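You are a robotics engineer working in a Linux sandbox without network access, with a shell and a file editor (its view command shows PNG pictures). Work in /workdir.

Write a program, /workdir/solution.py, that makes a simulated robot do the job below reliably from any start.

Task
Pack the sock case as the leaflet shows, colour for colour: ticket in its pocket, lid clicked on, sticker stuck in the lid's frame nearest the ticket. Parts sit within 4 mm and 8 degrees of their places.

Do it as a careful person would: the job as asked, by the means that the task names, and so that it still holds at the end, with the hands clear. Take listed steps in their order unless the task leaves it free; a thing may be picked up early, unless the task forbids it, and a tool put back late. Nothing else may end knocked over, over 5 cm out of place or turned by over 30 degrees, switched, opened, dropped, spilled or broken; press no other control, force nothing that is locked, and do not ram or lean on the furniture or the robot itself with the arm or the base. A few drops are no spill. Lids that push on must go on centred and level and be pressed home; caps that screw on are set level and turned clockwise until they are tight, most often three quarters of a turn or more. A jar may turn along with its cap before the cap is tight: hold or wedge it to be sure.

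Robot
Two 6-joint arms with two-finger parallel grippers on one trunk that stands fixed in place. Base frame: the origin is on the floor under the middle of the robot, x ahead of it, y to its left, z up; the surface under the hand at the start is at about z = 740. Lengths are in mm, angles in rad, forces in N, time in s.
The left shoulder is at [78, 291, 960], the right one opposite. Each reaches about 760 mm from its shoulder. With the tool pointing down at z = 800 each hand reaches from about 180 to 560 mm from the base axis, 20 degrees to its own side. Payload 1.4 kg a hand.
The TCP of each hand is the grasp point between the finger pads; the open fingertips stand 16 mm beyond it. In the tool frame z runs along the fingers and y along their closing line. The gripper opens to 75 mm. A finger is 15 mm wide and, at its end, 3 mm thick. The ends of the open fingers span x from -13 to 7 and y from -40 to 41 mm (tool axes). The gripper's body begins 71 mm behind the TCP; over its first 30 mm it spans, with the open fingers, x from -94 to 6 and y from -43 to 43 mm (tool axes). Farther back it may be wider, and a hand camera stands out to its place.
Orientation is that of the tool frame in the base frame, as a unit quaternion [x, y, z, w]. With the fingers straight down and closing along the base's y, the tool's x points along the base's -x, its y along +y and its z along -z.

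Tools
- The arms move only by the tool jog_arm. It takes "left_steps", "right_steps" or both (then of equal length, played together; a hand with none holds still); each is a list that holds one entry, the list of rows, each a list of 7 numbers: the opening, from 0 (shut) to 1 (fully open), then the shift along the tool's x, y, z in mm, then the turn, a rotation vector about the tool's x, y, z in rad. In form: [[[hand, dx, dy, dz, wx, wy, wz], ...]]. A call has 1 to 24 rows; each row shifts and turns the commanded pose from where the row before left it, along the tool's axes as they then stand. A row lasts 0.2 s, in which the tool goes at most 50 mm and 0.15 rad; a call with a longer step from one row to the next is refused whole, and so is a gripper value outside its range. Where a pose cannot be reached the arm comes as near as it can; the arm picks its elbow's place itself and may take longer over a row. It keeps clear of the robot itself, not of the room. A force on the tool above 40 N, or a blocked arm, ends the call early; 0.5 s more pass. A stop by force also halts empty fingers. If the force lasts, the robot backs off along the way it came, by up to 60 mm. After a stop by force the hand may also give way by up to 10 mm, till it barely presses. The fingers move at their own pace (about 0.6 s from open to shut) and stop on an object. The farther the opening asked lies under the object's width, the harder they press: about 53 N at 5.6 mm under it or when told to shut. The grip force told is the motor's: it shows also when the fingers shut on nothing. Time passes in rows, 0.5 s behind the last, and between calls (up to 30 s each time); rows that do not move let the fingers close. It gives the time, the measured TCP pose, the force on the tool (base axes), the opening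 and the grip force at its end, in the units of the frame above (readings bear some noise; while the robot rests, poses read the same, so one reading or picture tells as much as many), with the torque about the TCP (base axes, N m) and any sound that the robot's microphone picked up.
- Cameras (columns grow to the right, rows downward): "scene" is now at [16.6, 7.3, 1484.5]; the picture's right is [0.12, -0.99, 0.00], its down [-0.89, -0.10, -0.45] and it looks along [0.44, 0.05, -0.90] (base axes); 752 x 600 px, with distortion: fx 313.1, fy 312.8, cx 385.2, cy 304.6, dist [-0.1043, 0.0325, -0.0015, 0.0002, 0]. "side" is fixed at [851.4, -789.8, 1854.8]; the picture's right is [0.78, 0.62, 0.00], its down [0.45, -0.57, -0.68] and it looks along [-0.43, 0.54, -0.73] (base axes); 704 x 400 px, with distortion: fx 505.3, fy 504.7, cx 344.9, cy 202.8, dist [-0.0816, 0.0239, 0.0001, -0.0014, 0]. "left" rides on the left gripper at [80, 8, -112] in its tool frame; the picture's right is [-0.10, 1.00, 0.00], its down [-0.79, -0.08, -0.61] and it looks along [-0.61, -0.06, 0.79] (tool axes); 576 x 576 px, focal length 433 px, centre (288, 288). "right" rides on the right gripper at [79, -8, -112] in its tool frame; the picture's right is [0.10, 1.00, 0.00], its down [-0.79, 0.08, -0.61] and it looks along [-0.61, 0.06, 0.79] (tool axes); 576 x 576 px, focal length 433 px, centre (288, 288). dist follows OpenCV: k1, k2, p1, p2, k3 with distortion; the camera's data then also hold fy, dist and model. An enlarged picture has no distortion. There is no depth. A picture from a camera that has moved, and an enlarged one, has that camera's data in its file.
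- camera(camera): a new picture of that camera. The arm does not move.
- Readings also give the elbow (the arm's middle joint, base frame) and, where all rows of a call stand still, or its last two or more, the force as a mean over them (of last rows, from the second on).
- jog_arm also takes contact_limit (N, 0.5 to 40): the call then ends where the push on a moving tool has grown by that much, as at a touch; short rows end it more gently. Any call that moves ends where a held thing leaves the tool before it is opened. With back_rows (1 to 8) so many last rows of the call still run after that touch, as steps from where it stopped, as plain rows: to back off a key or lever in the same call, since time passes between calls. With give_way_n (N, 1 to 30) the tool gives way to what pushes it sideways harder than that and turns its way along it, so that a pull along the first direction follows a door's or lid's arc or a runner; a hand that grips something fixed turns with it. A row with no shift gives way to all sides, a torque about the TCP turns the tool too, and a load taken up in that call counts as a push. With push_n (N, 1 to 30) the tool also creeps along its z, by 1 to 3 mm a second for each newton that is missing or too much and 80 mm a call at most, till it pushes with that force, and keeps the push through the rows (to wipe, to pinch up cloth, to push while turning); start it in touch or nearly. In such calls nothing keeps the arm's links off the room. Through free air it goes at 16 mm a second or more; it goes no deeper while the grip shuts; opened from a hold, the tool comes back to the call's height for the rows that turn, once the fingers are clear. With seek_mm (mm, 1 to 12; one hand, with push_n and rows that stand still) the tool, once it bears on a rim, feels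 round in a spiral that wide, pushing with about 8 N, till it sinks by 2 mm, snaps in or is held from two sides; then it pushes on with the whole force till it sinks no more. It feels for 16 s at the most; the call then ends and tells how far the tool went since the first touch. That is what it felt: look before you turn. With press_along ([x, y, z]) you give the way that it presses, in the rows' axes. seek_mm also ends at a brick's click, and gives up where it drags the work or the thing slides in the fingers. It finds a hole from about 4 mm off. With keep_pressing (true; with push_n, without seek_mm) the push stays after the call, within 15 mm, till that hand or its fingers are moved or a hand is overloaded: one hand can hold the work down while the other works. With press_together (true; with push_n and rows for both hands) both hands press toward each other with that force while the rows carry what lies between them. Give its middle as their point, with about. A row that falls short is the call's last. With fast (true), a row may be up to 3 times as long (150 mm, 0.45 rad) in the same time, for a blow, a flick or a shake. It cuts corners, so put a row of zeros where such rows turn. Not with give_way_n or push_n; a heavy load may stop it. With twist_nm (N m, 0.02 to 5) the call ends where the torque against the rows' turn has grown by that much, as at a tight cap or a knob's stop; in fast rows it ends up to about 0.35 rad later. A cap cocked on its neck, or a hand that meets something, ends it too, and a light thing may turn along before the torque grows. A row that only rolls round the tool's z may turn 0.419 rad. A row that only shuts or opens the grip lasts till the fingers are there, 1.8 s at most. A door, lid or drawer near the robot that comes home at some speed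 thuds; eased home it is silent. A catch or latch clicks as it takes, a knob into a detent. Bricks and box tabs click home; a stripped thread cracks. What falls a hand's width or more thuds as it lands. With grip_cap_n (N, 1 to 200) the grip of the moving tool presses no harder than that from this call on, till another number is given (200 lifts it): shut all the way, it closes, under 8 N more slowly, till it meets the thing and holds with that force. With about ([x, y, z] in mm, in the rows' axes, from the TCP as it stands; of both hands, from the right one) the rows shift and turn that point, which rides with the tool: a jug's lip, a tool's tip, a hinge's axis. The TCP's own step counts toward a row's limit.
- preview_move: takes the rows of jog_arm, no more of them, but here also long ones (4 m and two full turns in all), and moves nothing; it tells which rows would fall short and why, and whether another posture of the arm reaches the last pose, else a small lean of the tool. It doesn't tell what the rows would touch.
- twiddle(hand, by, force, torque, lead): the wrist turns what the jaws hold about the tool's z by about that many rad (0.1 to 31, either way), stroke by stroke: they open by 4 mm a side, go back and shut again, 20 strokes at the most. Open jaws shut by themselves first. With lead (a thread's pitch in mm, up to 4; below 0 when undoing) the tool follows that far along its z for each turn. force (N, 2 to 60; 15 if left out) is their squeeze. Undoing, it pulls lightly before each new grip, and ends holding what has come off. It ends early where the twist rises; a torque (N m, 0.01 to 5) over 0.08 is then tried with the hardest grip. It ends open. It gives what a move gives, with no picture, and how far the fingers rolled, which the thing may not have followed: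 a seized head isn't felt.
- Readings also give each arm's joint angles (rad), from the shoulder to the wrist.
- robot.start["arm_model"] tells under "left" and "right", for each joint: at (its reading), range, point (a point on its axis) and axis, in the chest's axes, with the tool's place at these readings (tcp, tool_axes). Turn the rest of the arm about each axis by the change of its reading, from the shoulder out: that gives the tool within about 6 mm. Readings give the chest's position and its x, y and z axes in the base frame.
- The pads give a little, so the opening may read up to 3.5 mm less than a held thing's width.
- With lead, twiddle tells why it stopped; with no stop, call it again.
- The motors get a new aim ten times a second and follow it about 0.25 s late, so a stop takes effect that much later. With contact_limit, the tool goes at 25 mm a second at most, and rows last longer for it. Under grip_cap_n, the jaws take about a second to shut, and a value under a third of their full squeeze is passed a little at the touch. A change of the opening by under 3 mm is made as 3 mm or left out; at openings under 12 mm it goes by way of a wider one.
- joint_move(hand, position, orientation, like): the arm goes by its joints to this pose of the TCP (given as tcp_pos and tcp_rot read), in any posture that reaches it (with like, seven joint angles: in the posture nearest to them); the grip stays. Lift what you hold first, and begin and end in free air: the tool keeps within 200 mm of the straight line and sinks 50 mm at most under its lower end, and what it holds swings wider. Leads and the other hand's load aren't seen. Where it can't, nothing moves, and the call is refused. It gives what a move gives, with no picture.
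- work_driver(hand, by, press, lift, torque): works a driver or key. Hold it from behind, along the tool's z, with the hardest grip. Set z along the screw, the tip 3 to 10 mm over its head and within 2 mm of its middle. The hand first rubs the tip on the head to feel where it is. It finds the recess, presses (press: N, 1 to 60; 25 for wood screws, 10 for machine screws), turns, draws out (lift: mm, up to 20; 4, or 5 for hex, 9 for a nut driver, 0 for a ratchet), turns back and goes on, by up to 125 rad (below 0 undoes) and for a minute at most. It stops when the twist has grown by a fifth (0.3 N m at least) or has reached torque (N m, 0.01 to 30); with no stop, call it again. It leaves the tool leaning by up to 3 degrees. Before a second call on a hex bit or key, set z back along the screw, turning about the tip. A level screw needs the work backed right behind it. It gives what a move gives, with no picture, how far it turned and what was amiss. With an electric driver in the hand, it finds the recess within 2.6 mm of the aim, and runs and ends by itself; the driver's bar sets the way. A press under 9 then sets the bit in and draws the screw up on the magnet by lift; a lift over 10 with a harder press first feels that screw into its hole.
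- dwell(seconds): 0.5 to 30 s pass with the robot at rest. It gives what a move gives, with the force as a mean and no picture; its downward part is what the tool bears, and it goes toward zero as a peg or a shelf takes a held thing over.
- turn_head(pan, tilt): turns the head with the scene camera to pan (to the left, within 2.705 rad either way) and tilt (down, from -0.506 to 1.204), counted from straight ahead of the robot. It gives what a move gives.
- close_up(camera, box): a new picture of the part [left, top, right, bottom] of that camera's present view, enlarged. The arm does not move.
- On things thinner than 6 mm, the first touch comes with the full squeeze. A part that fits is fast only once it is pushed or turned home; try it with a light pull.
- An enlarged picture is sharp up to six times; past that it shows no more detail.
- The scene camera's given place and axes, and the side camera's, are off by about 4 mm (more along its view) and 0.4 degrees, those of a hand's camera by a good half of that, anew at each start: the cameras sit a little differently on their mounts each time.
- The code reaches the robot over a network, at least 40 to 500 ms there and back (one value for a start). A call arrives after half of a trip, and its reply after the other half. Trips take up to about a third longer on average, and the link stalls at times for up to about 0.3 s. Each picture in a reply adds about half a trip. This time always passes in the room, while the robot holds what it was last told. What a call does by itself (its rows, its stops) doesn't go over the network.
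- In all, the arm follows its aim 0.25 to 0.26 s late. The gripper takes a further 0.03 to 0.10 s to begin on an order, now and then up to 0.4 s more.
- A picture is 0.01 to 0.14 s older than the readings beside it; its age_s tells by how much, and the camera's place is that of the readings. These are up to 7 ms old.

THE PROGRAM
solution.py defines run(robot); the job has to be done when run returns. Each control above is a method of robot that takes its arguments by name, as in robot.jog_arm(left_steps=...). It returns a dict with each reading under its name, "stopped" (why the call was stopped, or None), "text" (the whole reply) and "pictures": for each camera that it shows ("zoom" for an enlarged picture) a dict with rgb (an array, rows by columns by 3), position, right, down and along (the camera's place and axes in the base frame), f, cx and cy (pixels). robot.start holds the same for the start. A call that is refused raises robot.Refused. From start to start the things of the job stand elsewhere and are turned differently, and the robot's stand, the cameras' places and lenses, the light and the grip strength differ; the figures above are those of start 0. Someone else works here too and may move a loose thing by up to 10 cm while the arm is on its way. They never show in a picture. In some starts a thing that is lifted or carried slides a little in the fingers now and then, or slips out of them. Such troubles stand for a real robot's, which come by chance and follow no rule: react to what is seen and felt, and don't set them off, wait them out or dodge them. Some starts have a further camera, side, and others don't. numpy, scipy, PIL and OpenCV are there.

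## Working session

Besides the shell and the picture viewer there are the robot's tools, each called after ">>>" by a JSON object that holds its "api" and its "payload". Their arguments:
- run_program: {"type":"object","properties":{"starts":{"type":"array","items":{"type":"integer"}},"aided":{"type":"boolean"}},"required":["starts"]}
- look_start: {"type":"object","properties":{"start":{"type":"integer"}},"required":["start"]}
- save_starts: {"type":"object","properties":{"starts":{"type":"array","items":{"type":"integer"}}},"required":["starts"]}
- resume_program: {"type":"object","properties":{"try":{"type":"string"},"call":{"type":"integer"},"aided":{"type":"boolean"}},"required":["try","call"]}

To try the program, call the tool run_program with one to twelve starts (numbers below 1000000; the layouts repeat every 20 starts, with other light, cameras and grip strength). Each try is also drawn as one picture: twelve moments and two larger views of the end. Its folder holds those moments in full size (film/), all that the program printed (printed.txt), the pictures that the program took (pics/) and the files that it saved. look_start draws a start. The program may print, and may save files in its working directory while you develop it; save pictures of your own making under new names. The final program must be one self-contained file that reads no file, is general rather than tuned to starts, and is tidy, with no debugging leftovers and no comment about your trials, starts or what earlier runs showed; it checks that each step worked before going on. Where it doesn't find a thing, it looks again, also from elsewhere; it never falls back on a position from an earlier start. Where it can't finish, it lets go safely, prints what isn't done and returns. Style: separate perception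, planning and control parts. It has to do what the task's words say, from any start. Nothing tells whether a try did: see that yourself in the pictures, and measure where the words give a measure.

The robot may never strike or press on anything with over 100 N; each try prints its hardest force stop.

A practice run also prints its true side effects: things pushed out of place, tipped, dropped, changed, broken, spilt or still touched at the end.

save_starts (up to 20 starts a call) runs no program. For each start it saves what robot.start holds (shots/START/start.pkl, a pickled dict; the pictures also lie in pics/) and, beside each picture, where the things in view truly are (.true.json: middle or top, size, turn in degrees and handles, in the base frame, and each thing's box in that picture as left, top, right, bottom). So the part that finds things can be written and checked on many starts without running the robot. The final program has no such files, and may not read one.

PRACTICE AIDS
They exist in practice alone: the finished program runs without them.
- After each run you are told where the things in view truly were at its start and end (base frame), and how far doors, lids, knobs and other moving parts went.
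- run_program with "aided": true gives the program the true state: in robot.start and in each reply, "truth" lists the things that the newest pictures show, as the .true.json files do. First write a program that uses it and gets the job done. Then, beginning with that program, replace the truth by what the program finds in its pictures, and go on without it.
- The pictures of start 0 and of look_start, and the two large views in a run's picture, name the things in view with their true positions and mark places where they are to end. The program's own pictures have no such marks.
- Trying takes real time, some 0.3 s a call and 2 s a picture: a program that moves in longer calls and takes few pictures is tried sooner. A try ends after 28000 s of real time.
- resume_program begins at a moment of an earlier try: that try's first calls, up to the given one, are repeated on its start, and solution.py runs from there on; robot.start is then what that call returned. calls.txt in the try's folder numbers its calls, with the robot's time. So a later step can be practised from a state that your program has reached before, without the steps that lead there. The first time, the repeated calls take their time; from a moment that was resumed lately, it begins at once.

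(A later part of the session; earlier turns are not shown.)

```bash
cd /workdir; cat src/k_job.py src/l_cards.py
```

```text
class Load:
    """A thing in a hand: its pose there, its place in the case's frame, and where it was taken."""

    def __init__(self, arm, held, place, thinnest=0.3):
        self.arm, self.held, self.place, self.thinnest = arm, held, place, thinnest
        self.as_taken, self.source = held, arm.pose

    @property
    def pose(self):
        return self.arm.pose @ self.held

    def kept(self):
        return self.arm.holds() and self.arm.gap >= self.thinnest

    def hand(self, T):
        """The hand's pose that brings the thing to T."""
        return T @ inverse(self.held)

    def check(self, view, shape, what, slip, least=0.5):
        """Measures anew where the thing lies in the hand; slip is its doubt in the hand's axes."""
        if not self.kept():
            raise Trouble(f"the {what} has slipped out of the {self.arm.side} hand")
        hand = self.arm.pose
        T = hand @ self.as_taken
        root = carry(T[:3, 3] - hand[:3, 3]) @ spread(*slip, axes=hand)
        fit, slid = (locate(view, shape, T, scale * root, draws=2500, first=10) for scale in (1, 3))
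        print("   held", round(fit.share, 2), round(fit.score), xyt(inverse(T) @ fit.T), "|", round(slid.share, 2), round(slid.score), xyt(inverse(T) @ slid.T))  #D
        if slid.score > fit.score + 7:
            fit = slid
        dump("held", view, (shape, fit.T))  #D
        if fit.share < least:
            raise Trouble(f"the {what} isn't seen in the {self.arm.side} hand")
        self.held = inverse(hand) @ fit.T

    def put_back(self):
        self.arm.travel(raised(self.source, 45), TRAVEL_HEIGHT + 30)
        self.arm.move(raised(self.source, 2), step=5, free=False)
        self.arm.grip(self.arm.gap + 14)
        self.arm.move(raised(self.source, 45), step=10, free=False)


def feasible(move, what):
    print("  plan", what, move.arm.side, round(move.merit, 2), "pitch", round(np.arccos(-move.pick[2, 2]) / DEG))  #D
    if move.merit <= -0.1:
        raise Trouble(f"no hand can move the {what}")
    return move


def close_on(arm, T, axes, widths, what, force=200.0, within=(0.8, 2, 1.5, 1.5, 0.7, 0.6)):
    """Lowers the open hand to a grasp and shuts it; returns where it stood just before."""
    opened = arm.opening * arm.FULL_GAP
    arm.move(raised(T, 22), step=10)
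    arm.settle(raised(T, 22), 2 * np.array(within), axes=axes, tries=4)
    arm.move(T, step=8)
    if (arm.pose - T)[2, 3] < 7:
        arm.settle(T, within, axes=axes, tries=7)
    if np.linalg.norm(difference(arm.pose, T)[:3]) > 5:
        arm.failures.append(T)
        raise Trouble(f"the fingers don't get round the {what}")
    before = arm.pose
    arm.grip(0, force)
    print("   gap", arm.gap, xyt(inverse(T) @ arm.pose))  #D
    if not widths[0] < arm.gap < widths[1]:
        arm.grip(opened)
        raise Trouble(f"the fingers missed the {what}")
    return before


def pinched(hand, T, grasp):
    """The pose in the hand of a thing at T, which the shutting fingers centre and square up."""
    off = difference(grasp, inverse(T) @ hand)
    return inverse(displaced(grasp, off * (0, 1, 1, 1, 0, 0)))


class Preparation:
    """Finds the things, learns the arms' errors, and slides within reach what lies beyond it."""

    name = "the things found and within reach"

    def __init__(self, bench):
        self.bench, self.calibrated = bench, []
        self.goals = None

    def take(self):
        bench = self.bench
        bench.find_case()
        bench.find_rack()
        bench.find_lid()
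        bench.find_block()
        bench.find_rolls()
        for arm in bench.arms:
            if arm not in self.calibrated:
                bench.calibrate(arm)
                self.calibrated.append(arm)
                bench.park(arm)
        if self.goals is None:
            self.goals = plan_room(bench.arms, bench.case, bench.lid, bench.rack, bench.block,
                                   bench.obstacles())
        while self.goals:
            what, goal = self.goals[0]
            {"case": self.slide_case, "lid": self.slide_lid, "rack": self.slide_rack}[what](goal)
            self.goals.pop(0)

    def slide(self, move, sight, T, gap, widths, what):
        """Slides a thing at T over the mat."""
        arm = feasible(move, what).arm
        arm.grip(gap)
        arm.travel(raised(move.pick, 45), TRAVEL_HEIGHT)
        seen = sight(arm) @ inverse(T)
        close_on(arm, seen @ move.pick, np.eye(4), widths, what, within=(1.5, 1.5, 1.5, 2, 2, 2))
        try:
            arm.move(seen @ move.place, step=5, free=False)
            print("   slid", xyt(inverse(seen @ move.place) @ arm.pose))  #D
            arm.relax()
        finally:
            arm.grip(gap)
        arm.move(raised(arm.pose, 30), step=10, free=False)
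        self.bench.park(arm)

    def slide_case(self, goal):
        bench = self.bench
        vector = goal - bench.case[:3, 3]
        self.slide(plan_case_slide(bench.arms, bench.case, vector, bench.obstacles()),
                   lambda arm: bench.sight_case(arm, arm.look()), bench.case, RIM_GAP, (0.5, 6), "case")
        bench.case = pose(p=vector) @ bench.case
        bench.find_case()

    def slide_lid(self, goal):
        bench = self.bench
        target = pose(bench.lid[:3, :3], goal)
        self.slide(plan_lid(bench.arms, bench.lid, [target], (40, 40), bench.obstacles()),
                   bench.sight_lid, bench.lid, HANDLE_GAP, HANDLE_WIDTHS, "lid")
        bench.lid = target
        bench.find_lid()

    def slide_rack(self, goal):
        bench = self.bench
        vector = goal - bench.rack[:3, 3]
        self.slide(plan_rack_slide(bench.arms, bench.rack, bench.racked[1], vector, bench.obstacles()),
                   lambda arm: bench.sight_rack(arm, arm.look()), bench.rack, CARD_GAP, CARD_WIDTHS, "rack")
        bench.rack = pose(p=vector) @ bench.rack
        bench.find_rack()

    def done(self):
        return self.goals == []


class CardStep:
    """A card goes from the rack into a narrow place, its near corner first."""

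    def __init__(self, bench, card, places, mouth, play):
        self.bench, self.card, self.places, self.mouth, self.play = bench, card, places, mouth, play
        self.name = f"the {card.name} in its place"
        self.released = False
        self.amiss = None

    def take(self):
        bench, card = self.bench, self.card
        if self.released and self.done():
            return None
        bench.find_case()
        if self.amiss is None:
            bench.find_rack()
        source = bench.rack @ card.in_rack if self.amiss is None else bench.case @ self.amiss
        move = feasible(plan_card(bench.arms[::-1], card, source, [bench.case @ T for T in self.places],
                                  bench.obstacles()), card.name)
        arm, grasp = move.arm, inverse(source) @ move.pick
        arm.grip(CARD_GAP)
        arm.travel(raised(move.pick, 50), TRAVEL_HEIGHT)
        source = self.sight(arm, arm.look())
        tc("source", source)  #D
        hand = close_on(arm, source @ grasp, source, CARD_WIDTHS, card.name)
        bench.racked = [other for other in bench.racked if other is not card]
        self.released = False
        load = Load(arm, pinched(hand, source, grasp), inverse(bench.case) @ move.place @ inverse(grasp))
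        arm.move(raised(arm.pose, 35), step=8, free=False)
        tc("lifted", load.pose, arm)  #D
        return load

    def sight(self, arm, view):
        """The card's pose, in the rack or where it stands amiss, as a hand's camera shows it."""
        bench, card = self.bench, self.card
        if self.amiss is None:
            shape, T = card.racked, bench.sight_rack(arm, view) @ card.in_rack
        else:
            shape, T = card.top, bench.sight_case(arm, view, least=0.45) @ self.amiss
        fit = locate(view, shape, T, spread(1, 1, 0.5, 0.3, 0.5, 0.4, T), draws=1500, first=8)
        print("   racked", round(fit.share, 2), fit.count, xyt(inverse(T) @ fit.T))  #D
        dump("racked", view, (shape, fit.T))  #D
        if fit.share < 0.4 * bench.strictness:
            raise Trouble(f"the {card.name} isn't seen where it should stand")
        return fit.T

    def corner(self, load):
        """The card's near lower corner."""
        return shift(y=np.sign(inverse(load.held)[1, 3]) * self.card.length / 2)

    def aim(self, load, case, gap, height, tilt=0.0, side=0.0, swing=0.0):
        """The hand's pose with the card's near lower corner that far from its end of the place.

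        The far end is higher by tilt and to the side by swing.
        """
        corner, length = self.corner(load), self.card.length
        end = np.sign(corner[1, 3])
        return load.hand(case @ load.place @ shift(side, end * (self.play - gap), height) @ corner
                         @ turn(end * np.array([-tilt, 0, swing]) / length) @ inverse(corner))

    def where(self, load, case):
        """The gap and the height of the card's near lower corner."""
        corner = self.corner(load)
        _, along, height = (inverse(case @ load.place @ corner) @ load.pose @ corner)[:3, 3]
        print("   at", np.round([_, self.play - along * np.sign(corner[1, 3]), height], 1), xyt(inverse(case @ load.place) @ load.pose)[3:], load.arm.force)  #D
        return self.play - along * np.sign(corner[1, 3]), height

    def sight_case(self, load, view, doubt=1.0):
        return self.bench.sight_case(load.arm, view, [apply(load.pose, self.card.corners())], doubt=doubt)

    def steady(self, load, case, T, within, tries=8):
        return load.arm.settle(T, within, (load.held @ self.corner(load))[:3, 3], case @ load.place, tries)

    def seat(self, load, case, gap):
        """Pushes the card home and lets go, unless it is held up."""
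        arm = load.arm
        arm.move(self.aim(load, case, gap, -7), step=5, free=False)
        if self.where(load, case)[1] > 10:
            return False
        tc("seated", load.pose, arm)  #D
        arm.relax()
        arm.grip(CARD_GAP)
        self.released = True
        arm.move(raised(arm.pose, 30), step=10, free=False)
        return True

    def done(self):
        """Looks whether the card is down; if it stands amiss, notes how."""
        bench, card = self.bench, self.card
        if not self.released:
            return False
        bench.find_case()
        seat, half = bench.case @ self.places[0], card.length / 2
        guesses = [seat] + [seat @ shift(y=y) @ turn(-X * np.sign(y) * np.arcsin(self.mouth / card.length))
                            @ shift(y=-y) for y in (-half, half) if self.mouth < half]
        fits = [locate(bench.shown, card.top, T, spread(1, 1, 3, 1.5, 0.5, 0.5, T), draws=1500, first=8)
                for T in guesses]
        fit = max(fits, key=lambda fit: fit.score + 12 * (fit is fits[0]))
        off = np.linalg.norm(apply(inverse(seat) @ fit.T, card.corners()) - card.corners(), axis=1).max()
        print("  seated", round(fit.share, 2), xyt(inverse(seat) @ fit.T), round(off, 1), [round(f.score) for f in fits])  #D
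        dump("seated", bench.shown, (card.top, fit.T))  #D
        if fit.share < 0.35 * bench.strictness:
            raise Trouble(f"the {card.name} isn't seen in the case")
        self.amiss = inverse(bench.case) @ fit.T if off > 9 else None
        return self.amiss is None


class DividerStep(CardStep):
    """The near corner goes under the rim and up to the wall; then the far end clears its wall."""

    TILT = 22.0

    def __init__(self, bench, card, place, gate):
        self.between_guides = abs(place[0, 0]) > 0.5
        span = CASE_INNER[1] if self.between_guides else CASE_INNER[0]
        super().__init__(bench, card, either_way(place), CASE_RIM - CASE_FLOOR, span - card.length / 2)
        self.gate = gate

    def put(self, load):
        bench, arm, mouth = self.bench, load.arm, self.mouth
        arm.travel(self.aim(load, bench.case, 4, mouth + 16, self.TILT), TRAVEL_HEIGHT + 15)
        view = arm.look()
        load.check(view, self.card.held, self.card.name, (2, 0.5, 1.2, 0.5, 0.9, 0.12), 0.3)
        case = self.sight_case(load, view)
        tc("hover", load.pose, arm, case)  #D

        def aim(*where, **options):
            return self.aim(load, case, *where, **options)

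        arm.move(aim(4, mouth + 5, self.TILT), step=5)
        self.steady(load, case, aim(4, mouth + 5, self.TILT), (0.8, 1, 1.5, 0.7, 0.7, 0.3))
        arm.move(aim(4, mouth - 8, self.TILT), step=4, free=False)
        self.steady(load, case, aim(4, mouth - 8, self.TILT), (1, 2, 8, 1.5, 1.5, 0.4), 3)
        self.where(load, case)  #D
        arm.move(aim(-3, mouth - 8, self.TILT), aim(-2.5, mouth - 9), step=3, free=False)
        gap, height = self.where(load, case)
        if height > mouth - 2:
            raise Trouble(f"the {self.card.name} is held up at the rim")
        case = self.sight_case(load, arm.look(), 2.0)
        gap = min(self.where(load, case)[0], 1.5) + 0.4 * (not self.between_guides)
        for sweep in (1.5, 3.0, 4.5):
            arm.move(aim(gap, self.gate), step=4, free=False)
            self.steady(load, case, aim(gap, self.gate), (0.7, 3, 5, 1, 1, 0.25), 5)
            sides = sweep * np.array([0, 1, -1, 1, -1, 0])
            arm.move(*[aim(gap - 0.7, self.gate - 4 - 2 * k, side=0 if self.between_guides else side,
                           swing=1.5 * side if self.between_guides else 0)
                       for k, side in enumerate(sides)], step=2, free=False)
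            if self.where(load, case)[1] < self.gate - 6 and self.seat(load, case, gap):
                return
        raise Trouble(f"the {self.card.name} doesn't go down")


class TicketStep(CardStep):
    """The ticket is measured in the hand over the bare mat, where it shows best."""

    TILT = 12.0

    def __init__(self, bench):
        super().__init__(bench, TICKET, [POCKET], POCKET_TOP - POCKET[2, 3], SLOT_HALF - TICKET.length / 2)

    def put(self, load):
        bench, arm, mouth = self.bench, load.arm, self.mouth
        over = self.aim(load, bench.case, 7, mouth + 18, self.TILT)
        beside = bench.case @ shift(-32, 70 * np.sign(arm.kinematics.base[1]), 25) @ inverse(bench.case)
        arm.travel(beside @ over, TRAVEL_HEIGHT + 15)
        load.check(arm.look(), TICKET.held, "ticket", (1.5, 0.4, 1.2, 0.6, 1, 0.5), 0.35)
        tc("beside", load.pose, arm)  #D
        arm.move(raised(over, 25), over, step=10)
        case = self.sight_case(load, arm.look())
        tc("hover", load.pose, arm, case)  #D

        def aim(*where, **options):
            return self.aim(load, case, *where, **options)

        for sweep in (1.0, 2.2, 3.5):
            arm.move(aim(7, mouth + 5, self.TILT), step=4, free=False)
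            self.steady(load, case, aim(7, mouth + 5, self.TILT), (0.5, 1.5, 1.5, 1, 1, 0.6))
            arm.move(*[aim(7, mouth + 1 - 1.7 * k, self.TILT, side=sweep * side)
                       for k, side in enumerate((0, 1, -1, 1, -1, 0))], step=2, free=False)
            self.where(load, case)  #D
            arm.move(aim(-2.5, mouth - 8, self.TILT), aim(-2, mouth - 9), aim(-1, mouth - 15), step=3, free=False)
            gap, height = self.where(load, case)
            if height < mouth - 7 and self.seat(load, case, gap + 0.5):
                bench.ticket_in = True
                return
        raise Trouble("the ticket doesn't go into its pocket")
```

>>> {"api": "run_program", "payload": {"starts": [1,2,11,15,3,5], "aided": true}}

```text
start 1: the program ran to its end; ended at 677 s after 302 calls; force stops 0; side effects: none; picture: runs/027_start1/film.png
truly, at the start (base frame, mm): long divider middle [446.0, -210.0, 774.0], turned -90.0 degrees; long divider middle [421.0, -210.0, 774.0], turned -90.0 degrees; short divider middle [396.0, -210.0, 774.0], turned -90.0 degrees; short divider middle [371.0, -210.0, 774.0], turned -90.0 degrees; short divider middle [346.0, -210.0, 774.0], turned -90.0 degrees; pink ticket middle [321.0, -210.0, 786.0], turned -90.0 degrees; teal rolled face cloth middle [402.0, 335.0, 782.0], turned -88.0 degrees; white rolled face cloth middle [623.0, 337.0, 782.0], turned -26.0 degrees; white rolled face cloth middle [610.0, 510.0, 782.0], turned 4.0 degrees; teal rolled face cloth middle [371.0, 425.0, 782.0], turned -115.0 degrees; red sock roll middle [341.0, 313.0, 782.0], turned -3.0 degrees; yellow sock roll middle [575.0, 430.0, 782.0], turned -89.0 degrees; red sock roll middle [493.0,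 519.0, 782.0], turned -7.0 degrees; yellow sock roll middle [505.0, 369.0, 782.0], turned 73.0 degrees; black sock roll middle [610.0, 264.0, 782.0], turned -74.0 degrees; black sock roll middle [397.0, 236.0, 782.0], turned -100.0 degrees
truly, at the end (base frame, mm): long divider middle [573.0, 78.0, 774.0], turned -88.0 degrees; long divider middle [515.0, 76.0, 774.0], turned -88.0 degrees; short divider middle [542.0, 135.0, 774.0], turned 2.0 degrees; short divider middle [544.0, 78.0, 774.0], turned -178.0 degrees; short divider middle [546.0, 19.0, 774.0], turned -178.0 degrees; pink ticket middle [437.0, 73.0, 786.0], turned -88.0 degrees; teal rolled face cloth middle [402.0, 335.0, 782.0], turned -88.0 degrees; white rolled face cloth middle [623.0, 337.0, 782.0], turned -26.0 degrees; white rolled face cloth middle [610.0, 510.0, 782.0], turned 4.0 degrees; teal rolled face cloth middle [371.0, 425.0, 782.0], turned -115.0 degrees; red sock roll middle [341.0, 313.0, 782.0], turned -3.0 degrees; yellow sock roll middle [575.0, 430.0, 782.0], turned -89.0 degrees; red sock roll middle [493.0, 519.0, 782.0], turned -7.0 degrees; yellow sock roll middle [505.0, 369.0, 782.0], turned 73.0 degrees; black sock roll middle [610.0, 264.0, 782.0], turned -74.0 degrees; black sock roll middle [397.0, 236.0, 782.0], turned -100.0 degrees

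start 2: the program ran to its end; ended at 650 s after 364 calls; force stops 0; side effects: none; picture: runs/027_start2/film.png
truly, at the start (base frame, mm): long divider middle [346.0, -410.0, 774.0], turned -90.0 degrees; long divider middle [321.0, -410.0, 774.0], turned -90.0 degrees; short divider middle [296.0, -410.0, 774.0], turned -90.0 degrees; short divider middle [271.0, -410.0, 774.0], turned -90.0 degrees; short divider middle [246.0, -410.0, 774.0], turned -90.0 degrees; pink ticket middle [221.0, -410.0, 786.0], turned -90.0 degrees; teal rolled face cloth middle [242.0, 66.0, 782.0], turned -14.0 degrees; white rolled face cloth middle [550.0, 169.0, 782.0], turned 164.0 degrees; white rolled face cloth middle [538.0, 313.0, 782.0], turned -82.0 degrees; teal rolled face cloth middle [258.0, 192.0, 782.0], turned 178.0 degrees; red sock roll middle [271.0, -3.0, 782.0], turned 92.0 degrees; yellow sock roll middle [492.0, 238.0, 782.0], turned -78.0 degrees; red sock roll middle [443.0, 317.0, 782.0], turned -113.0 degrees; yellow sock roll middle [415.0, 228.0, 782.0], turned -121.0 degrees; black sock roll middle [510.0, 64.0, 782.0], turned -74.0 degrees; black sock roll middle [338.0, 132.0, 782.0], turned 162.0 degrees
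truly, at the end (base frame, mm): long divider middle [486.0, -109.0, 774.0], turned 90.0 degrees; long divider middle [428.0, -110.0, 774.0], turned 90.0 degrees; short divider middle [456.0, -52.0, 774.0], turned 1.0 degrees; short divider middle [456.0, -109.0, 774.0], turned 0.0 degrees; short divider middle [456.0, -167.0, 774.0], turned 0.0 degrees; pink ticket middle [225.0, -412.0, 786.0], turned -88.0 degrees; teal rolled face cloth middle [242.0, 66.0, 782.0], turned -14.0 degrees; white rolled face cloth middle [550.0, 169.0, 782.0], turned 164.0 degrees; white rolled face cloth middle [538.0, 313.0, 782.0], turned -82.0 degrees; teal rolled face cloth middle [258.0, 192.0, 782.0], turned 178.0 degrees; red sock roll middle [271.0, -3.0, 782.0], turned 92.0 degrees; yellow sock roll middle [492.0, 238.0, 782.0], turned -78.0 degrees; red sock roll middle [443.0, 317.0, 782.0], turned -113.0 degrees; yellow sock roll middle [415.0, 228.0, 782.0], turned -121.0 degrees; black sock roll middle [510.0, 64.0, 782.0], turned -74.0 degrees; black sock roll middle [338.0, 132.0, 782.0], turned 163.0 degrees
                                                                                                                                                                                                                                                                                                                                                                                                                                                                                                                                                                                                                                                                                                                                                                                                                                                                                                                                                                                                                                                                                                                                                                                                                                                                                                                      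                                                                                                                                                                                                                                                                                                                                                                                                                                                                                                                                                                                                                                                                                                                                the ticket in its place: the fingers missed the ticket
the ticket in its place: the fingers missed the ticket
the ticket in its place: the fingers missed the ticket
the ticket in its place: the fingers missed the ticket
the ticket in its place: the fingers missed the ticket
the ticket in its place: the fingers missed the ticket
the ticket in its place: the fingers missed the ticket
the ticket in its place: the fingers missed the ticket
Not done: the ticket in its place; the lid clicked on; the sticker stuck in its frame

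start 11: the program ran to its end; ended at 812 s after 457 calls; force stops 0; side effects: none; picture: runs/027_start11/film.png
truly, at the start (base frame, mm): long divider middle [296.0, -210.0, 774.0], turned -90.0 degrees; long divider middle [271.0, -210.0, 774.0], turned -90.0 degrees; short divider middle [246.0, -210.0, 774.0], turned -90.0 degrees; short divider middle [221.0, -210.0, 774.0], turned -90.0 degrees; short divider middle [196.0, -210.0, 774.0], turned -90.0 degrees; teal rolled face cloth middle [193.0, 313.0, 782.0], turned 155.0 degrees; white rolled face cloth middle [253.0, 195.0, 782.0], turned -2.0 degrees; white rolled face cloth middle [469.0, 528.0, 782.0], turned 94.0 degrees; teal rolled face cloth middle [270.0, 428.0, 782.0], turned 51.0 degrees; red sock roll middle [365.0, 346.0, 782.0], turned 98.0 degrees; yellow sock roll middle [460.0, 428.0, 782.0], turned 145.0 degrees; red sock roll middle [365.0, 510.0, 782.0], turned -168.0 degrees; yellow sock roll middle [365.0, 428.0, 782.0], turned -121.0 degrees; black sock roll middle [512.0, 262.0, 782.0], turned -163.0 degrees; black sock roll middle [352.0, 262.0, 782.0], turned -33.0 degrees; blue sock roll middle [482.0, 340.0, 782.0], turned -53.0 degrees
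truly, at the end (base frame, mm): long divider middle [433.0, 88.0, 774.0], turned -91.0 degrees; long divider middle [375.0, 89.0, 774.0], turned -91.0 degrees; short divider middle [405.0, 147.0, 774.0], turned 179.0 degrees; short divider middle [404.0, 89.0, 774.0], turned 179.0 degrees; short divider middle [402.0, 30.0, 774.0], turned 179.0 degrees; pink ticket middle [182.0, -209.0, 786.0], turned -90.0 degrees; teal rolled face cloth middle [193.0, 313.0, 782.0], turned 155.0 degrees; white rolled face cloth middle [253.0, 195.0, 782.0], turned -2.0 degrees; white rolled face cloth middle [469.0, 528.0, 782.0], turned 94.0 degrees; teal rolled face cloth middle [270.0, 428.0, 782.0], turned 51.0 degrees; red sock roll middle [365.0, 346.0, 782.0], turned 98.0 degrees; yellow sock roll middle [460.0, 428.0, 782.0], turned 145.0 degrees; red sock roll middle [365.0, 510.0, 782.0], turned -168.0 degrees; yellow sock roll middle [365.0, 428.0, 782.0], turned -121.0 degrees; black sock roll middle [512.0, 262.0, 782.0], turned -163.0 degrees; black sock roll middle [352.0, 262.0, 782.0], turned -33.0 degrees
                                                                                                                                                                                                                                                                                                                                                                                                                                                                                                                                                                                                                                                                                                                                                                                                                                                                                                                                                                                                                                                                                                                                                                                                                                                                                                                     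                                                                                                                                                                                                                                                                                                                                                                                                                                                                                                                              the things found and within reach: the fingers don't get round the lid
the long divider in its place: the long divider is held up at the rim
the long divider in its place: the long divider is held up at the rim
the ticket in its place: no hand can move the ticket
the ticket in its place: no hand can move the ticket
the ticket in its place: no hand can move the ticket
the ticket in its place: no hand can move the ticket
the ticket in its place: no hand can move the ticket
the ticket in its place: no hand can move the ticket
the ticket in its place: no hand can move the ticket
the ticket in its place: no hand can move the ticket
Not done: the ticket in its place; the lid clicked on; the sticker stuck in its frame

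start 15: the program ran to its end; ended at 559 s after 262 calls; force stops 0; side effects: none; picture: runs/027_start15/film.png
truly, at the start (base frame, mm): long divider middle [296.0, -410.0, 774.0], turned -90.0 degrees; long divider middle [271.0, -410.0, 774.0], turned -90.0 degrees; short divider middle [246.0, -410.0, 774.0], turned -90.0 degrees; short divider middle [221.0, -410.0, 774.0], turned -90.0 degrees; short divider middle [196.0, -410.0, 774.0], turned -90.0 degrees; pink ticket middle [171.0, -410.0, 786.0], turned -90.0 degrees; teal rolled face cloth middle [296.0, 139.0, 782.0], turned -92.0 degrees; white rolled face cloth middle [369.0, 56.0, 782.0], turned -176.0 degrees; white rolled face cloth middle [460.0, 282.0, 782.0], turned 73.0 degrees; teal rolled face cloth middle [211.0, 220.0, 782.0], turned 63.0 degrees; red sock roll middle [472.0, 70.0, 782.0], turned -6.0 degrees; yellow sock roll middle [288.0, 235.0, 782.0], turned 78.0 degrees; red sock roll middle [365.0, 310.0, 782.0], turned -168.0 degrees; yellow sock roll middle [261.0, 318.0, 782.0], turned 40.0 degrees; black sock roll middle [453.0, 199.0, 782.0], turned 109.0 degrees; black sock roll middle [220.0, -19.0, 782.0], turned 102.0 degrees
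truly, at the end (base frame, mm): long divider middle [436.0, -111.0, 774.0], turned 90.0 degrees; long divider middle [378.0, -111.0, 774.0], turned 90.0 degrees; short divider middle [407.0, -53.0, 774.0], turned 0.0 degrees; short divider middle [407.0, -111.0, 774.0], turned 0.0 degrees; short divider middle [407.0, -169.0, 774.0], turned 1.0 degrees; pink ticket middle [179.0, -414.0, 786.0], turned -88.0 degrees; teal rolled face cloth middle [296.0, 139.0, 782.0], turned -91.0 degrees; white rolled face cloth middle [369.0, 56.0, 782.0], turned -176.0 degrees; white rolled face cloth middle [460.0, 282.0, 782.0], turned 73.0 degrees; teal rolled face cloth middle [211.0, 220.0, 782.0], turned 63.0 degrees; red sock roll middle [472.0, 70.0, 782.0], turned -6.0 degrees; yellow sock roll middle [288.0, 235.0, 782.0], turned 78.0 degrees; red sock roll middle [365.0, 310.0, 782.0], turned -168.0 degrees; yellow sock roll middle [261.0, 318.0, 782.0], turned 40.0 degrees; black sock roll middle [453.0, 199.0, 782.0], turned 109.0 degrees; black sock roll middle [220.0, -19.0, 782.0], turned 102.0 degrees
                                                                                                                                                                                                                                                                                                                                                                                                                                                                                                                                                                                                                                                                                                                                                                                                                                                                                                                                                                                                                                                                                                                                                                                                                                                                                                                         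                                                                                                                                                                                                                                                                                                                                                                                                                                                                                                                                                                                                                                                                                                                                     the ticket in its place: the right arm can't reach there
the ticket in its place: the right arm can't reach there
the ticket in its place: no hand can move the ticket
the ticket in its place: no hand can move the ticket
the ticket in its place: no hand can move the ticket
the ticket in its place: no hand can move the ticket
the ticket in its place: no hand can move the ticket
the ticket in its place: no hand can move the ticket
Not done: the ticket in its place; the lid clicked on; the sticker stuck in its frame

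start 3: the program ran to its end; ended at 743 s after 316 calls; force stops 0; side effects: none; picture: runs/027_start3/film.png
truly, at the start (base frame, mm): long divider middle [346.0, -310.0, 774.0], turned -90.0 degrees; long divider middle [321.0, -310.0, 774.0], turned -90.0 degrees; short divider middle [296.0, -310.0, 774.0], turned -90.0 degrees; short divider middle [271.0, -310.0, 774.0], turned -90.0 degrees; short divider middle [246.0, -310.0, 774.0], turned -90.0 degrees; pink ticket middle [221.0, -310.0, 786.0], turned -90.0 degrees; teal rolled face cloth middle [255.0, 246.0, 782.0], turned 18.0 degrees; white rolled face cloth middle [546.0, 246.0, 782.0], turned 93.0 degrees; white rolled face cloth middle [522.0, 422.0, 782.0], turned -85.0 degrees; teal rolled face cloth middle [244.0, 417.0, 782.0], turned -144.0 degrees; red sock roll middle [421.0, 234.0, 782.0], turned -147.0 degrees; yellow sock roll middle [509.0, 309.0, 782.0], turned 96.0 degrees; red sock roll middle [421.0, 428.0, 782.0], turned 165.0 degrees; yellow sock roll middle [415.0, 328.0, 782.0], turned -121.0 degrees; black sock roll middle [510.0, 164.0, 782.0], turned -74.0 degrees; black sock roll middle [330.0, 182.0, 782.0], turned 99.0 degrees
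truly, at the end (base frame, mm): long divider middle [486.0, -11.0, 774.0], turned 90.0 degrees; long divider middle [428.0, -11.0, 774.0], turned 90.0 degrees; short divider middle [457.0, 47.0, 774.0], turned 0.0 degrees; short divider middle [457.0, -10.0, 774.0], turned 0.0 degrees; short divider middle [456.0, -70.0, 774.0], turned 0.0 degrees; pink ticket middle [224.0, -310.0, 786.0], turned -90.0 degrees; teal rolled face cloth middle [255.0, 246.0, 782.0], turned 18.0 degrees; white rolled face cloth middle [546.0, 246.0, 782.0], turned 93.0 degrees; white rolled face cloth middle [522.0, 422.0, 782.0], turned -85.0 degrees; teal rolled face cloth middle [244.0, 417.0, 782.0], turned -144.0 degrees; red sock roll middle [421.0, 234.0, 782.0], turned -147.0 degrees; yellow sock roll middle [509.0, 309.0, 782.0], turned 96.0 degrees; red sock roll middle [421.0, 428.0, 782.0], turned 165.0 degrees; yellow sock roll middle [415.0, 328.0, 782.0], turned -121.0 degrees; black sock roll middle [510.0, 164.0, 782.0], turned -74.0 degrees; black sock roll middle [330.0, 182.0, 782.0], turned 99.0 degrees
                                                                                                                                                                                                                                                                                                                                                                                                                                                                                                                                                                                                                                                                                                                                                                                                                                                                                                                                                                                                                                                                                                                                                                                                                                                                                                                          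                                                                                                                                                                                                                                                                                                                                                                                                                                                                                                                                                                                                                                                                                                                            the ticket in its place: the fingers missed the ticket
the ticket in its place: the fingers missed the ticket
the ticket in its place: the fingers missed the ticket
the ticket in its place: the fingers missed the ticket
the ticket in its place: the fingers missed the ticket
the ticket in its place: the fingers missed the ticket
the ticket in its place: the fingers missed the ticket
the ticket in its place: the fingers missed the ticket
Not done: the ticket in its place; the lid clicked on; the sticker stuck in its frame

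start 5: the program ran to its end; ended at 599 s after 244 calls; force stops 0; side effects: none; picture: runs/027_start5/film.png
truly, at the start (base frame, mm): long divider middle [346.0, -310.0, 774.0], turned -90.0 degrees; long divider middle [321.0, -310.0, 774.0], turned -90.0 degrees; short divider middle [296.0, -310.0, 774.0], turned -90.0 degrees; short divider middle [271.0, -310.0, 774.0], turned -90.0 degrees; short divider middle [246.0, -310.0, 774.0], turned -90.0 degrees; pink ticket middle [221.0, -310.0, 786.0], turned -90.0 degrees; teal rolled face cloth middle [237.0, 185.0, 782.0], turned -81.0 degrees; white rolled face cloth middle [554.0, 203.0, 782.0], turned 9.0 degrees; white rolled face cloth middle [437.0, 420.0, 782.0], turned -8.0 degrees; teal rolled face cloth middle [320.0, 328.0, 782.0], turned 51.0 degrees; red sock roll middle [417.0, 324.0, 782.0], turned 2.0 degrees; yellow sock roll middle [510.0, 328.0, 782.0], turned 145.0 degrees; red sock roll middle [241.0, 278.0, 782.0], turned -73.0 degrees; yellow sock roll middle [534.0, 416.0, 782.0], turned -119.0 degrees; black sock roll middle [371.0, 242.0, 782.0], turned -22.0 degrees; black sock roll middle [273.0, 104.0, 782.0], turned -23.0 degrees
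truly, at the end (base frame, mm): long divider middle [486.0, -9.0, 774.0], turned 90.0 degrees; long divider middle [428.0, -9.0, 774.0], turned 90.0 degrees; short divider middle [458.0, 50.0, 774.0], turned 0.0 degrees; short divider middle [457.0, -9.0, 774.0], turned 0.0 degrees; short divider middle [456.0, -66.0, 774.0], turned 0.0 degrees; pink ticket middle [353.0, -9.0, 786.0], turned -90.0 degrees; teal rolled face cloth middle [237.0, 185.0, 782.0], turned -81.0 degrees; white rolled face cloth middle [554.0, 203.0, 782.0], turned 9.0 degrees; white rolled face cloth middle [437.0, 420.0, 782.0], turned -8.0 degrees; teal rolled face cloth middle [320.0, 328.0, 782.0], turned 51.0 degrees; red sock roll middle [417.0, 324.0, 782.0], turned 2.0 degrees; yellow sock roll middle [510.0, 328.0, 782.0], turned 145.0 degrees; red sock roll middle [241.0, 278.0, 782.0], turned -73.0 degrees; yellow sock roll middle [534.0, 416.0, 782.0], turned -119.0 degrees; black sock roll middle [371.0, 242.0, 782.0], turned -21.0 degrees; black sock roll middle [273.0, 104.0, 782.0], turned -23.0 degrees
```

```bash
cd /workdir; cat dev/log.sh; for s in 2 3; do echo == $s; grep -n -A12 "plan ticket" runs/027_start$s/printed.txt | cut -c1-170 | head -40; done; for s in 1 5; do echo == $s; grep -A30 "plan ticket" runs/027_start$s/printed.txt | cut -c1-170 | head -30; done
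```

```text
#!/bin/bash
# log.sh RUN [first step [last step]]
f=$(ls -d /workdir/runs/$1* | head -1); [ -d /workdir/runs/$1 ] && f=/workdir/runs/$1
awk -v a=${2:-0} -v b=${3:-99} '/^== /{n=$2} n>=a && n<=b' $f/printed.txt | grep -v "^        " | sed 's/  */ /g; s/np.float64//g; s/array//g; s/\[ /[/g; s/ \]/]/g' | cut -c1-170
== 2
178:  plan ticket right 1.0 pitch 15
179-   sight rack 0.9 227 [ 0.4 -0.7  2.3 -0.3  0.7  0.1]
180-   racked 0.78 42 [ 0.6  0.5 -0.1 -0.1  0.1  0.2]
181-   TC source belief [ 220.4 -412.4  789. ] truth-belief [ 0.6  2.4 -3. ] tilt 0.9 0 yaw 0.4 -90.0 
182-     settle 1 [ 0.9 -0.5 -1.5 -0.3 -0.1  0.4]
183-     settle 0 [ 0.5 -0.4 -1.  -0.2  0.  -0.1]
184-   gap 0.3 [-0.3  0.7 -0.8 -0.1 -0.2 -0.1]
185-Working on the ticket in its place: the fingers missed the ticket
186-  find case [ 453.5 -111.3  749.     0.     0.     0.1] 1.0
187-  find rack [ 281.8 -412.2  749.     0.     0.     0.3] 0.77
188:  plan ticket right 1.0 pitch 15
189-   sight rack 0.93 238 [-0.1 -1.2  2.3 -0.4  0.8 -0.1]
190-   racked 0.8 43 [ 0.3  0.4 -0.1 -0.   0.2  0.4]
191-   TC source belief [ 220.2 -413.   789.1] truth-belief [ 1.8  3.  -3.1] tilt 1.1 0 yaw 0.6 -89.0 
192-     settle 0 [ 0.  -1.  -0.5 -0.1  0.3  0.3]
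193-         [ 1.7 -0.8 -0.2 -0.  -0.1  0.2] [ -9.  13.  10. -14.  13. -12.] [0.3 1.4 2.1]
194-         [ 1.  -0.3  1.1  0.1 -0.1  0.2] [ -7.   4. -15.  -7.  11.  -8.] [-2.2 -0.6  0.3]
195-         [-2.7  0.4 -2.8  0.4  1.2  0.2] [ -2.  -9. -14.  -6.  13. -10.] [ 0.9  0.3 -2.2]
196-         [ 1.3 -0.3  0.2  0.1 -0.3  0.1] [ -4.   8.  12.   7.  10. -13.] [-0.8 -0.2  2.2]
197-         [ 0.9 -0.3  0.1  0.1 -0.2  0. ] [ -0.   8. -13. -18.  12. -12.] [-2.6  0.4 -1.1]
198-         [ 0.9 -0.3  0.2  0.1 -0.3  0. ] [ -1.   7. -13. -20.  11. -13.] [-3.7  0.5 -0.6]
199-         [-0.8  0.   0.   0.2  0.1  0. ] [ -1.   8. -14. -14.  10. -12.] [-0.8  0.9 -0.1]
200-     settle 6 [-0.8  0.   0.   0.2  0.1  0. ]
--
205:  plan ticket right 1.0 pitch 15
206-   sight rack 0.93 238 [ 0.2 -0.8  2.2 -0.4  0.7 -0. ]
207-   racked 0.81 44 [ 0.5  0.5 -0.1 -0.1  0.1  0.3]
208-   TC source belief [ 221.6 -412.9  788.9] truth-belief [ 1.4  1.9 -2.9] tilt 0.9 0 yaw 0.8 -89.0 
209-     settle 0 [ 1.   0.3  0.5 -0.3 -0.   0.1]
210-     settle 3 [-0.2 -0.9 -0.2  0.   0.2 -0.1]
211-   gap 0.3 [-0.8  0.1 -0.5  0.1  0.  -0.1]
212-Working on the ticket in its place: the fingers missed the ticket
213-  find case [ 453.5 -111.3  749.     0.     0.     0.1] 1.0
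214-  find rack [ 283.8 -412.3  749.     0.     0.     0.7] 0.77
215:  plan ticket right 1.0 pitch 15
216-   sight rack 0.93 231 [ 0.3 -0.8  2.3 -0.3  0.7  0. ]
217-   racked 0.8 43 [ 0.4  0.5 -0.1 -0.1  0.2  0.4]
218-   TC source belief [ 222.6 -413.1  789. ] truth-belief [ 1.4  2.1 -3. ] tilt 1.0 0 yaw 1.2 -89.0 
219-     settle 2 [ 0.6  0.2 -0.7 -0.1  0.4  0.3]
220-     settle 1 [ 0.8 -0.3  0.8  0.2 -0.2 -0.2]
== 3
152:  plan ticket right 1.0 pitch 5
153-   sight rack 0.95 234 [-3.8  1.1  1.9 -0.3  0.9  0.1]
154-   racked 0.85 46 [ 0.3  0.1 -0.   0.   0.1  0.3]
155-   TC source belief [ 227.5 -308.3  788.9] truth-belief [-5.5 -0.7 -2.9] tilt 1.1 0 yaw -0.4 -91.0 
156-     settle 0 [ 0.1  0.1  0.   0.1  0.2 -0.1]
157-     settle 0 [-0.2 -0.2 -0.   0.1  0.1 -0.5]
158-   gap 0.4 [-0.2  0.5  0.3 -0.   0.1 -0.4]
159-Working on the ticket in its place: the fingers missed the ticket
160-  find case [463.8  -9.7 749.    0.    0.    0.1] 0.98
161-  find rack [ 292.8 -310.4  749.     0.     0.    -0.7] 0.77
162:  plan ticket right 1.0 pitch 5
163-   sight rack 0.93 219 [-3.7  1.1  2.  -0.3  0.9  0. ]
164-   racked 0.93 50 [ 0.5 -1.1 -0.2  0.1 -0.1  0.4]
165-   TC source belief [ 227.6 -309.5  788.7] truth-belief [-5.6  0.5 -2.7] tilt 0.8 0 yaw -0.3 -90.0 
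166-     settle 0 [ 0.7  1.3 -0.4  0.4  0.2 -0.1]
167-     settle 0 [ 0.2  0.8  0.8  0.3 -0.1  0. ]
168-   gap 0.4 [ 0.9  1.   1.1 -0.2  0.3  0.1]
169-Working on the ticket in its place: the fingers missed the ticket
170-  find case [463.8  -9.7 749.    0.    0.    0.1] 0.99
171-  find rack [ 292.8 -310.4  749.     0.     0.    -0.7] 0.77
172:  plan ticket right 1.0 pitch 5
173-   sight rack 0.93 227 [-3.8  1.9  2.1 -0.2  0.9  0.3]
174-   racked 0.94 51 [ 0.5 -1.1 -0.2  0.1  0.   0.4]
175-   TC source belief [ 227.6 -309.   788.9] truth-belief [-5.6 -0.  -2.9] tilt 0.9 0 yaw -0.1 -91.0 
176-     settle 0 [ 0.1 -0.4  0.2 -0.2  0.1 -0. ]
177-     settle 0 [ 0.6 -0.1 -0.  -0.1 -0.2 -0.2]
178-   gap 0.4 [-0.1  0.7  0.4 -0.2 -0.1 -0.2]
179-Working on the ticket in its place: the fingers missed the ticket
180-  find case [463.8  -9.7 749.    0.    0.    0.1] 0.99
181-  find rack [ 292.8 -310.4  749.     0.     0.    -0.7] 0.77
182:  plan ticket right 1.0 pitch 5
183-   sight rack 0.92 218 [-3.7  1.3  1.9 -0.2  0.8  0.1]
184-   racked 0.94 51 [ 0.4 -1.  -0.2  0.1  0.1  0.5]
185-   TC source belief [ 227.6 -309.3  788.5] truth-belief [-5.6  0.3 -2.5] tilt 0.9 0 yaw -0.1 -90.0 
186-     settle 0 [-0.1  0.7  0.7  0.1 -0.1  0.1]
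187-     settle 0 [-0.   0.6 -0.5  0.2 -0.2 -0.2]
188-   gap 0.4 [ 0.5  0.5 -0.2 -0.3  0.3 -0.1]
189-Working on the ticket in its place: the fingers missed the ticket
190-  find case [463.8  -9.7 749.    0.    0.    0.1] 0.99
191-  find rack [ 292.8 -310.4  749.     0.     0.    -0.6] 0.78
== 1
  plan ticket right 1.0 pitch 25
   sight rack 0.99 168 [-3.6 -0.4  0.7 -0.1  0.7  0.4]
   racked 0.91 49 [ 0.1 -0.8 -0.2  0.1 -0.1  0.2]
   TC source belief [ 313.6 -213.2  787.2] truth-belief [ 3.4  3.2 -1.2] tilt 0.6 0 yaw -0.2 -91.0 
     settle 0 [ 1.4 -0.3  0.5 -0.1  0.1  0.4]
     settle 0 [ 0.7  0.1  0.5 -0.1 -0.   0.4]
   gap 0.6 [ 0.7 -0.9  0.6  0.4 -0.2  0.1]
   TC lifted belief [ 313.  -213.5  824.2] truth-belief [ 1.   3.5 -0.2] tilt 0.5 0 yaw -0.4 -91.0 
   held 1.0 77 [ 0.2 -0.5 -0.2 -0.2 -0.  -0.2] | 1.0 77 [ 0.2 -0.8  0.1 -0.6  0.  -0.3]
   TC beside belief [402.5  -0.9 856.8] truth-belief [ 3.5  2.9 -0.8] tilt 12.8 12 yaw 1.1 -89.0 
   sight case 0.88 73 [-2.8  1.2 -0.4 -0.1  0.6  0.3]
   TC hover belief [437.2  70.4 836.9] truth-belief [ 3.8  1.6 -1.9] tilt 13.2 13 yaw 1.6 -88.0 [539.1  76.6 748.6  -0.1   0.6   2.1]
     settle 1 [ 0.3  1.3  1.3  0.   0.3 -0.3]
   at [ 2.2 11.3 21.9] [13.9 -0.5  0.1] [-2.3 -2.1  1.8]
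   at [ 0.8 -0.5 13.6] [ 0.2 -0.3 -0.2] [0.8 0.8 2.5]
   at [1.1 0.3 2.3] [ 0.2 -0.6 -0. ] [-0.5 -3.   5.4]
   TC seated belief [434.7  71.6 789.1] truth-belief [ 2.3  1.4 -3.1] tilt 0.2 1 yaw 2.1 -88.0 
  find case [541.9  75.5 749.    0.    0.    1.8] 0.95
  seated 0.86 [ 0.1 -0.5 -0.2  0.4  0.   0.2] 1.1 [38, -10, -15]
                                                                                                                                                                          
== 5
  plan ticket right 1.0 pitch 5
   sight rack 0.9 218 [-6.5  1.9  0.6 -0.3  0.9  0.2]
   racked 0.94 51 [ 0.5 -0.6 -0.2  0.1  0.   0.3]
   TC source belief [ 215.4 -311.1  787.4] truth-belief [ 3.6  0.1 -1.4] tilt 1.0 0 yaw 1.1 -89.0 
     settle 0 [ 0.4  1.2 -0.4  0.4  0.  -0.3]
     settle 0 [-0.1  0.5 -0.1  0.3 -0.   0.2]
   gap 0.6 [ 0.4 -0.   0.2 -0.1  0.3  0.4]
   TC lifted belief [ 215.3 -311.   821.9] truth-belief [ 3.7  0.  -0.9] tilt 1.0 0 yaw 0.5 -89.0 
   held 0.96 64 [ 0.1 -1.2 -0.3 -0.4  0.1 -0. ] | 0.99 67 [ 0.1 -1.3 -0.2 -0.5  0.1 -0.2]
   TC beside belief [319.9 -82.7 857.9] truth-belief [ 0.1 -0.3 -0.9] tilt 12.5 12 yaw -0.7 -90.0 
   sight case 0.84 62 [-2.   1.3  0.5  0.1  0.3 -0. ]
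   TC hover belief [352.9 -11.8 836.2] truth-belief [-0.9 -0.2 -2.2] tilt 12.9 13 yaw -0.5 -90.0 [456.4 -10.  749.5   0.1   0.3  -0.3]
     settle 0 [ 0.3  0.9 -0.1  0.   0.1  0.1]
   at [-0.1  6.9 24. ] [13.7 -0.1  0.1] [-1.5 -0.4  7.2]
   at [ 1.4  5.8 23.1] [ 1.6 -0.8  0. ] [-1.5  0.   9.6]
     settle 2 [-0.3 -1.2  1.5 -0.2 -0.  -0.3]
   at [ 2.7  7.  20.3] [13.3 -0.6  0.2] [-4.2 -3.1 -0.4]
   at [ 1.4  0.3 13.3] [ 0.4 -0.3  0.1] [ 0.4 -0.1  1.9]
   at [1.1 0.6 1.7] [-0.  -0.4 -0. ] [1.8 0.3 6.9]
   TC seated belief [351.7 -10.2 788.7] truth-belief [-0.7  1.2 -2.7] tilt 0.1 0 yaw -0.4 -90.0 
  find case [458.4 -11.3 749.    0.    0.   -0.3] 0.95
  seated 0.9 [ 1.5  0.5  4.2 -0.4  0.4 -0.2] 4.9 [45, -11, -5]
                                                                                                                                                                          
```

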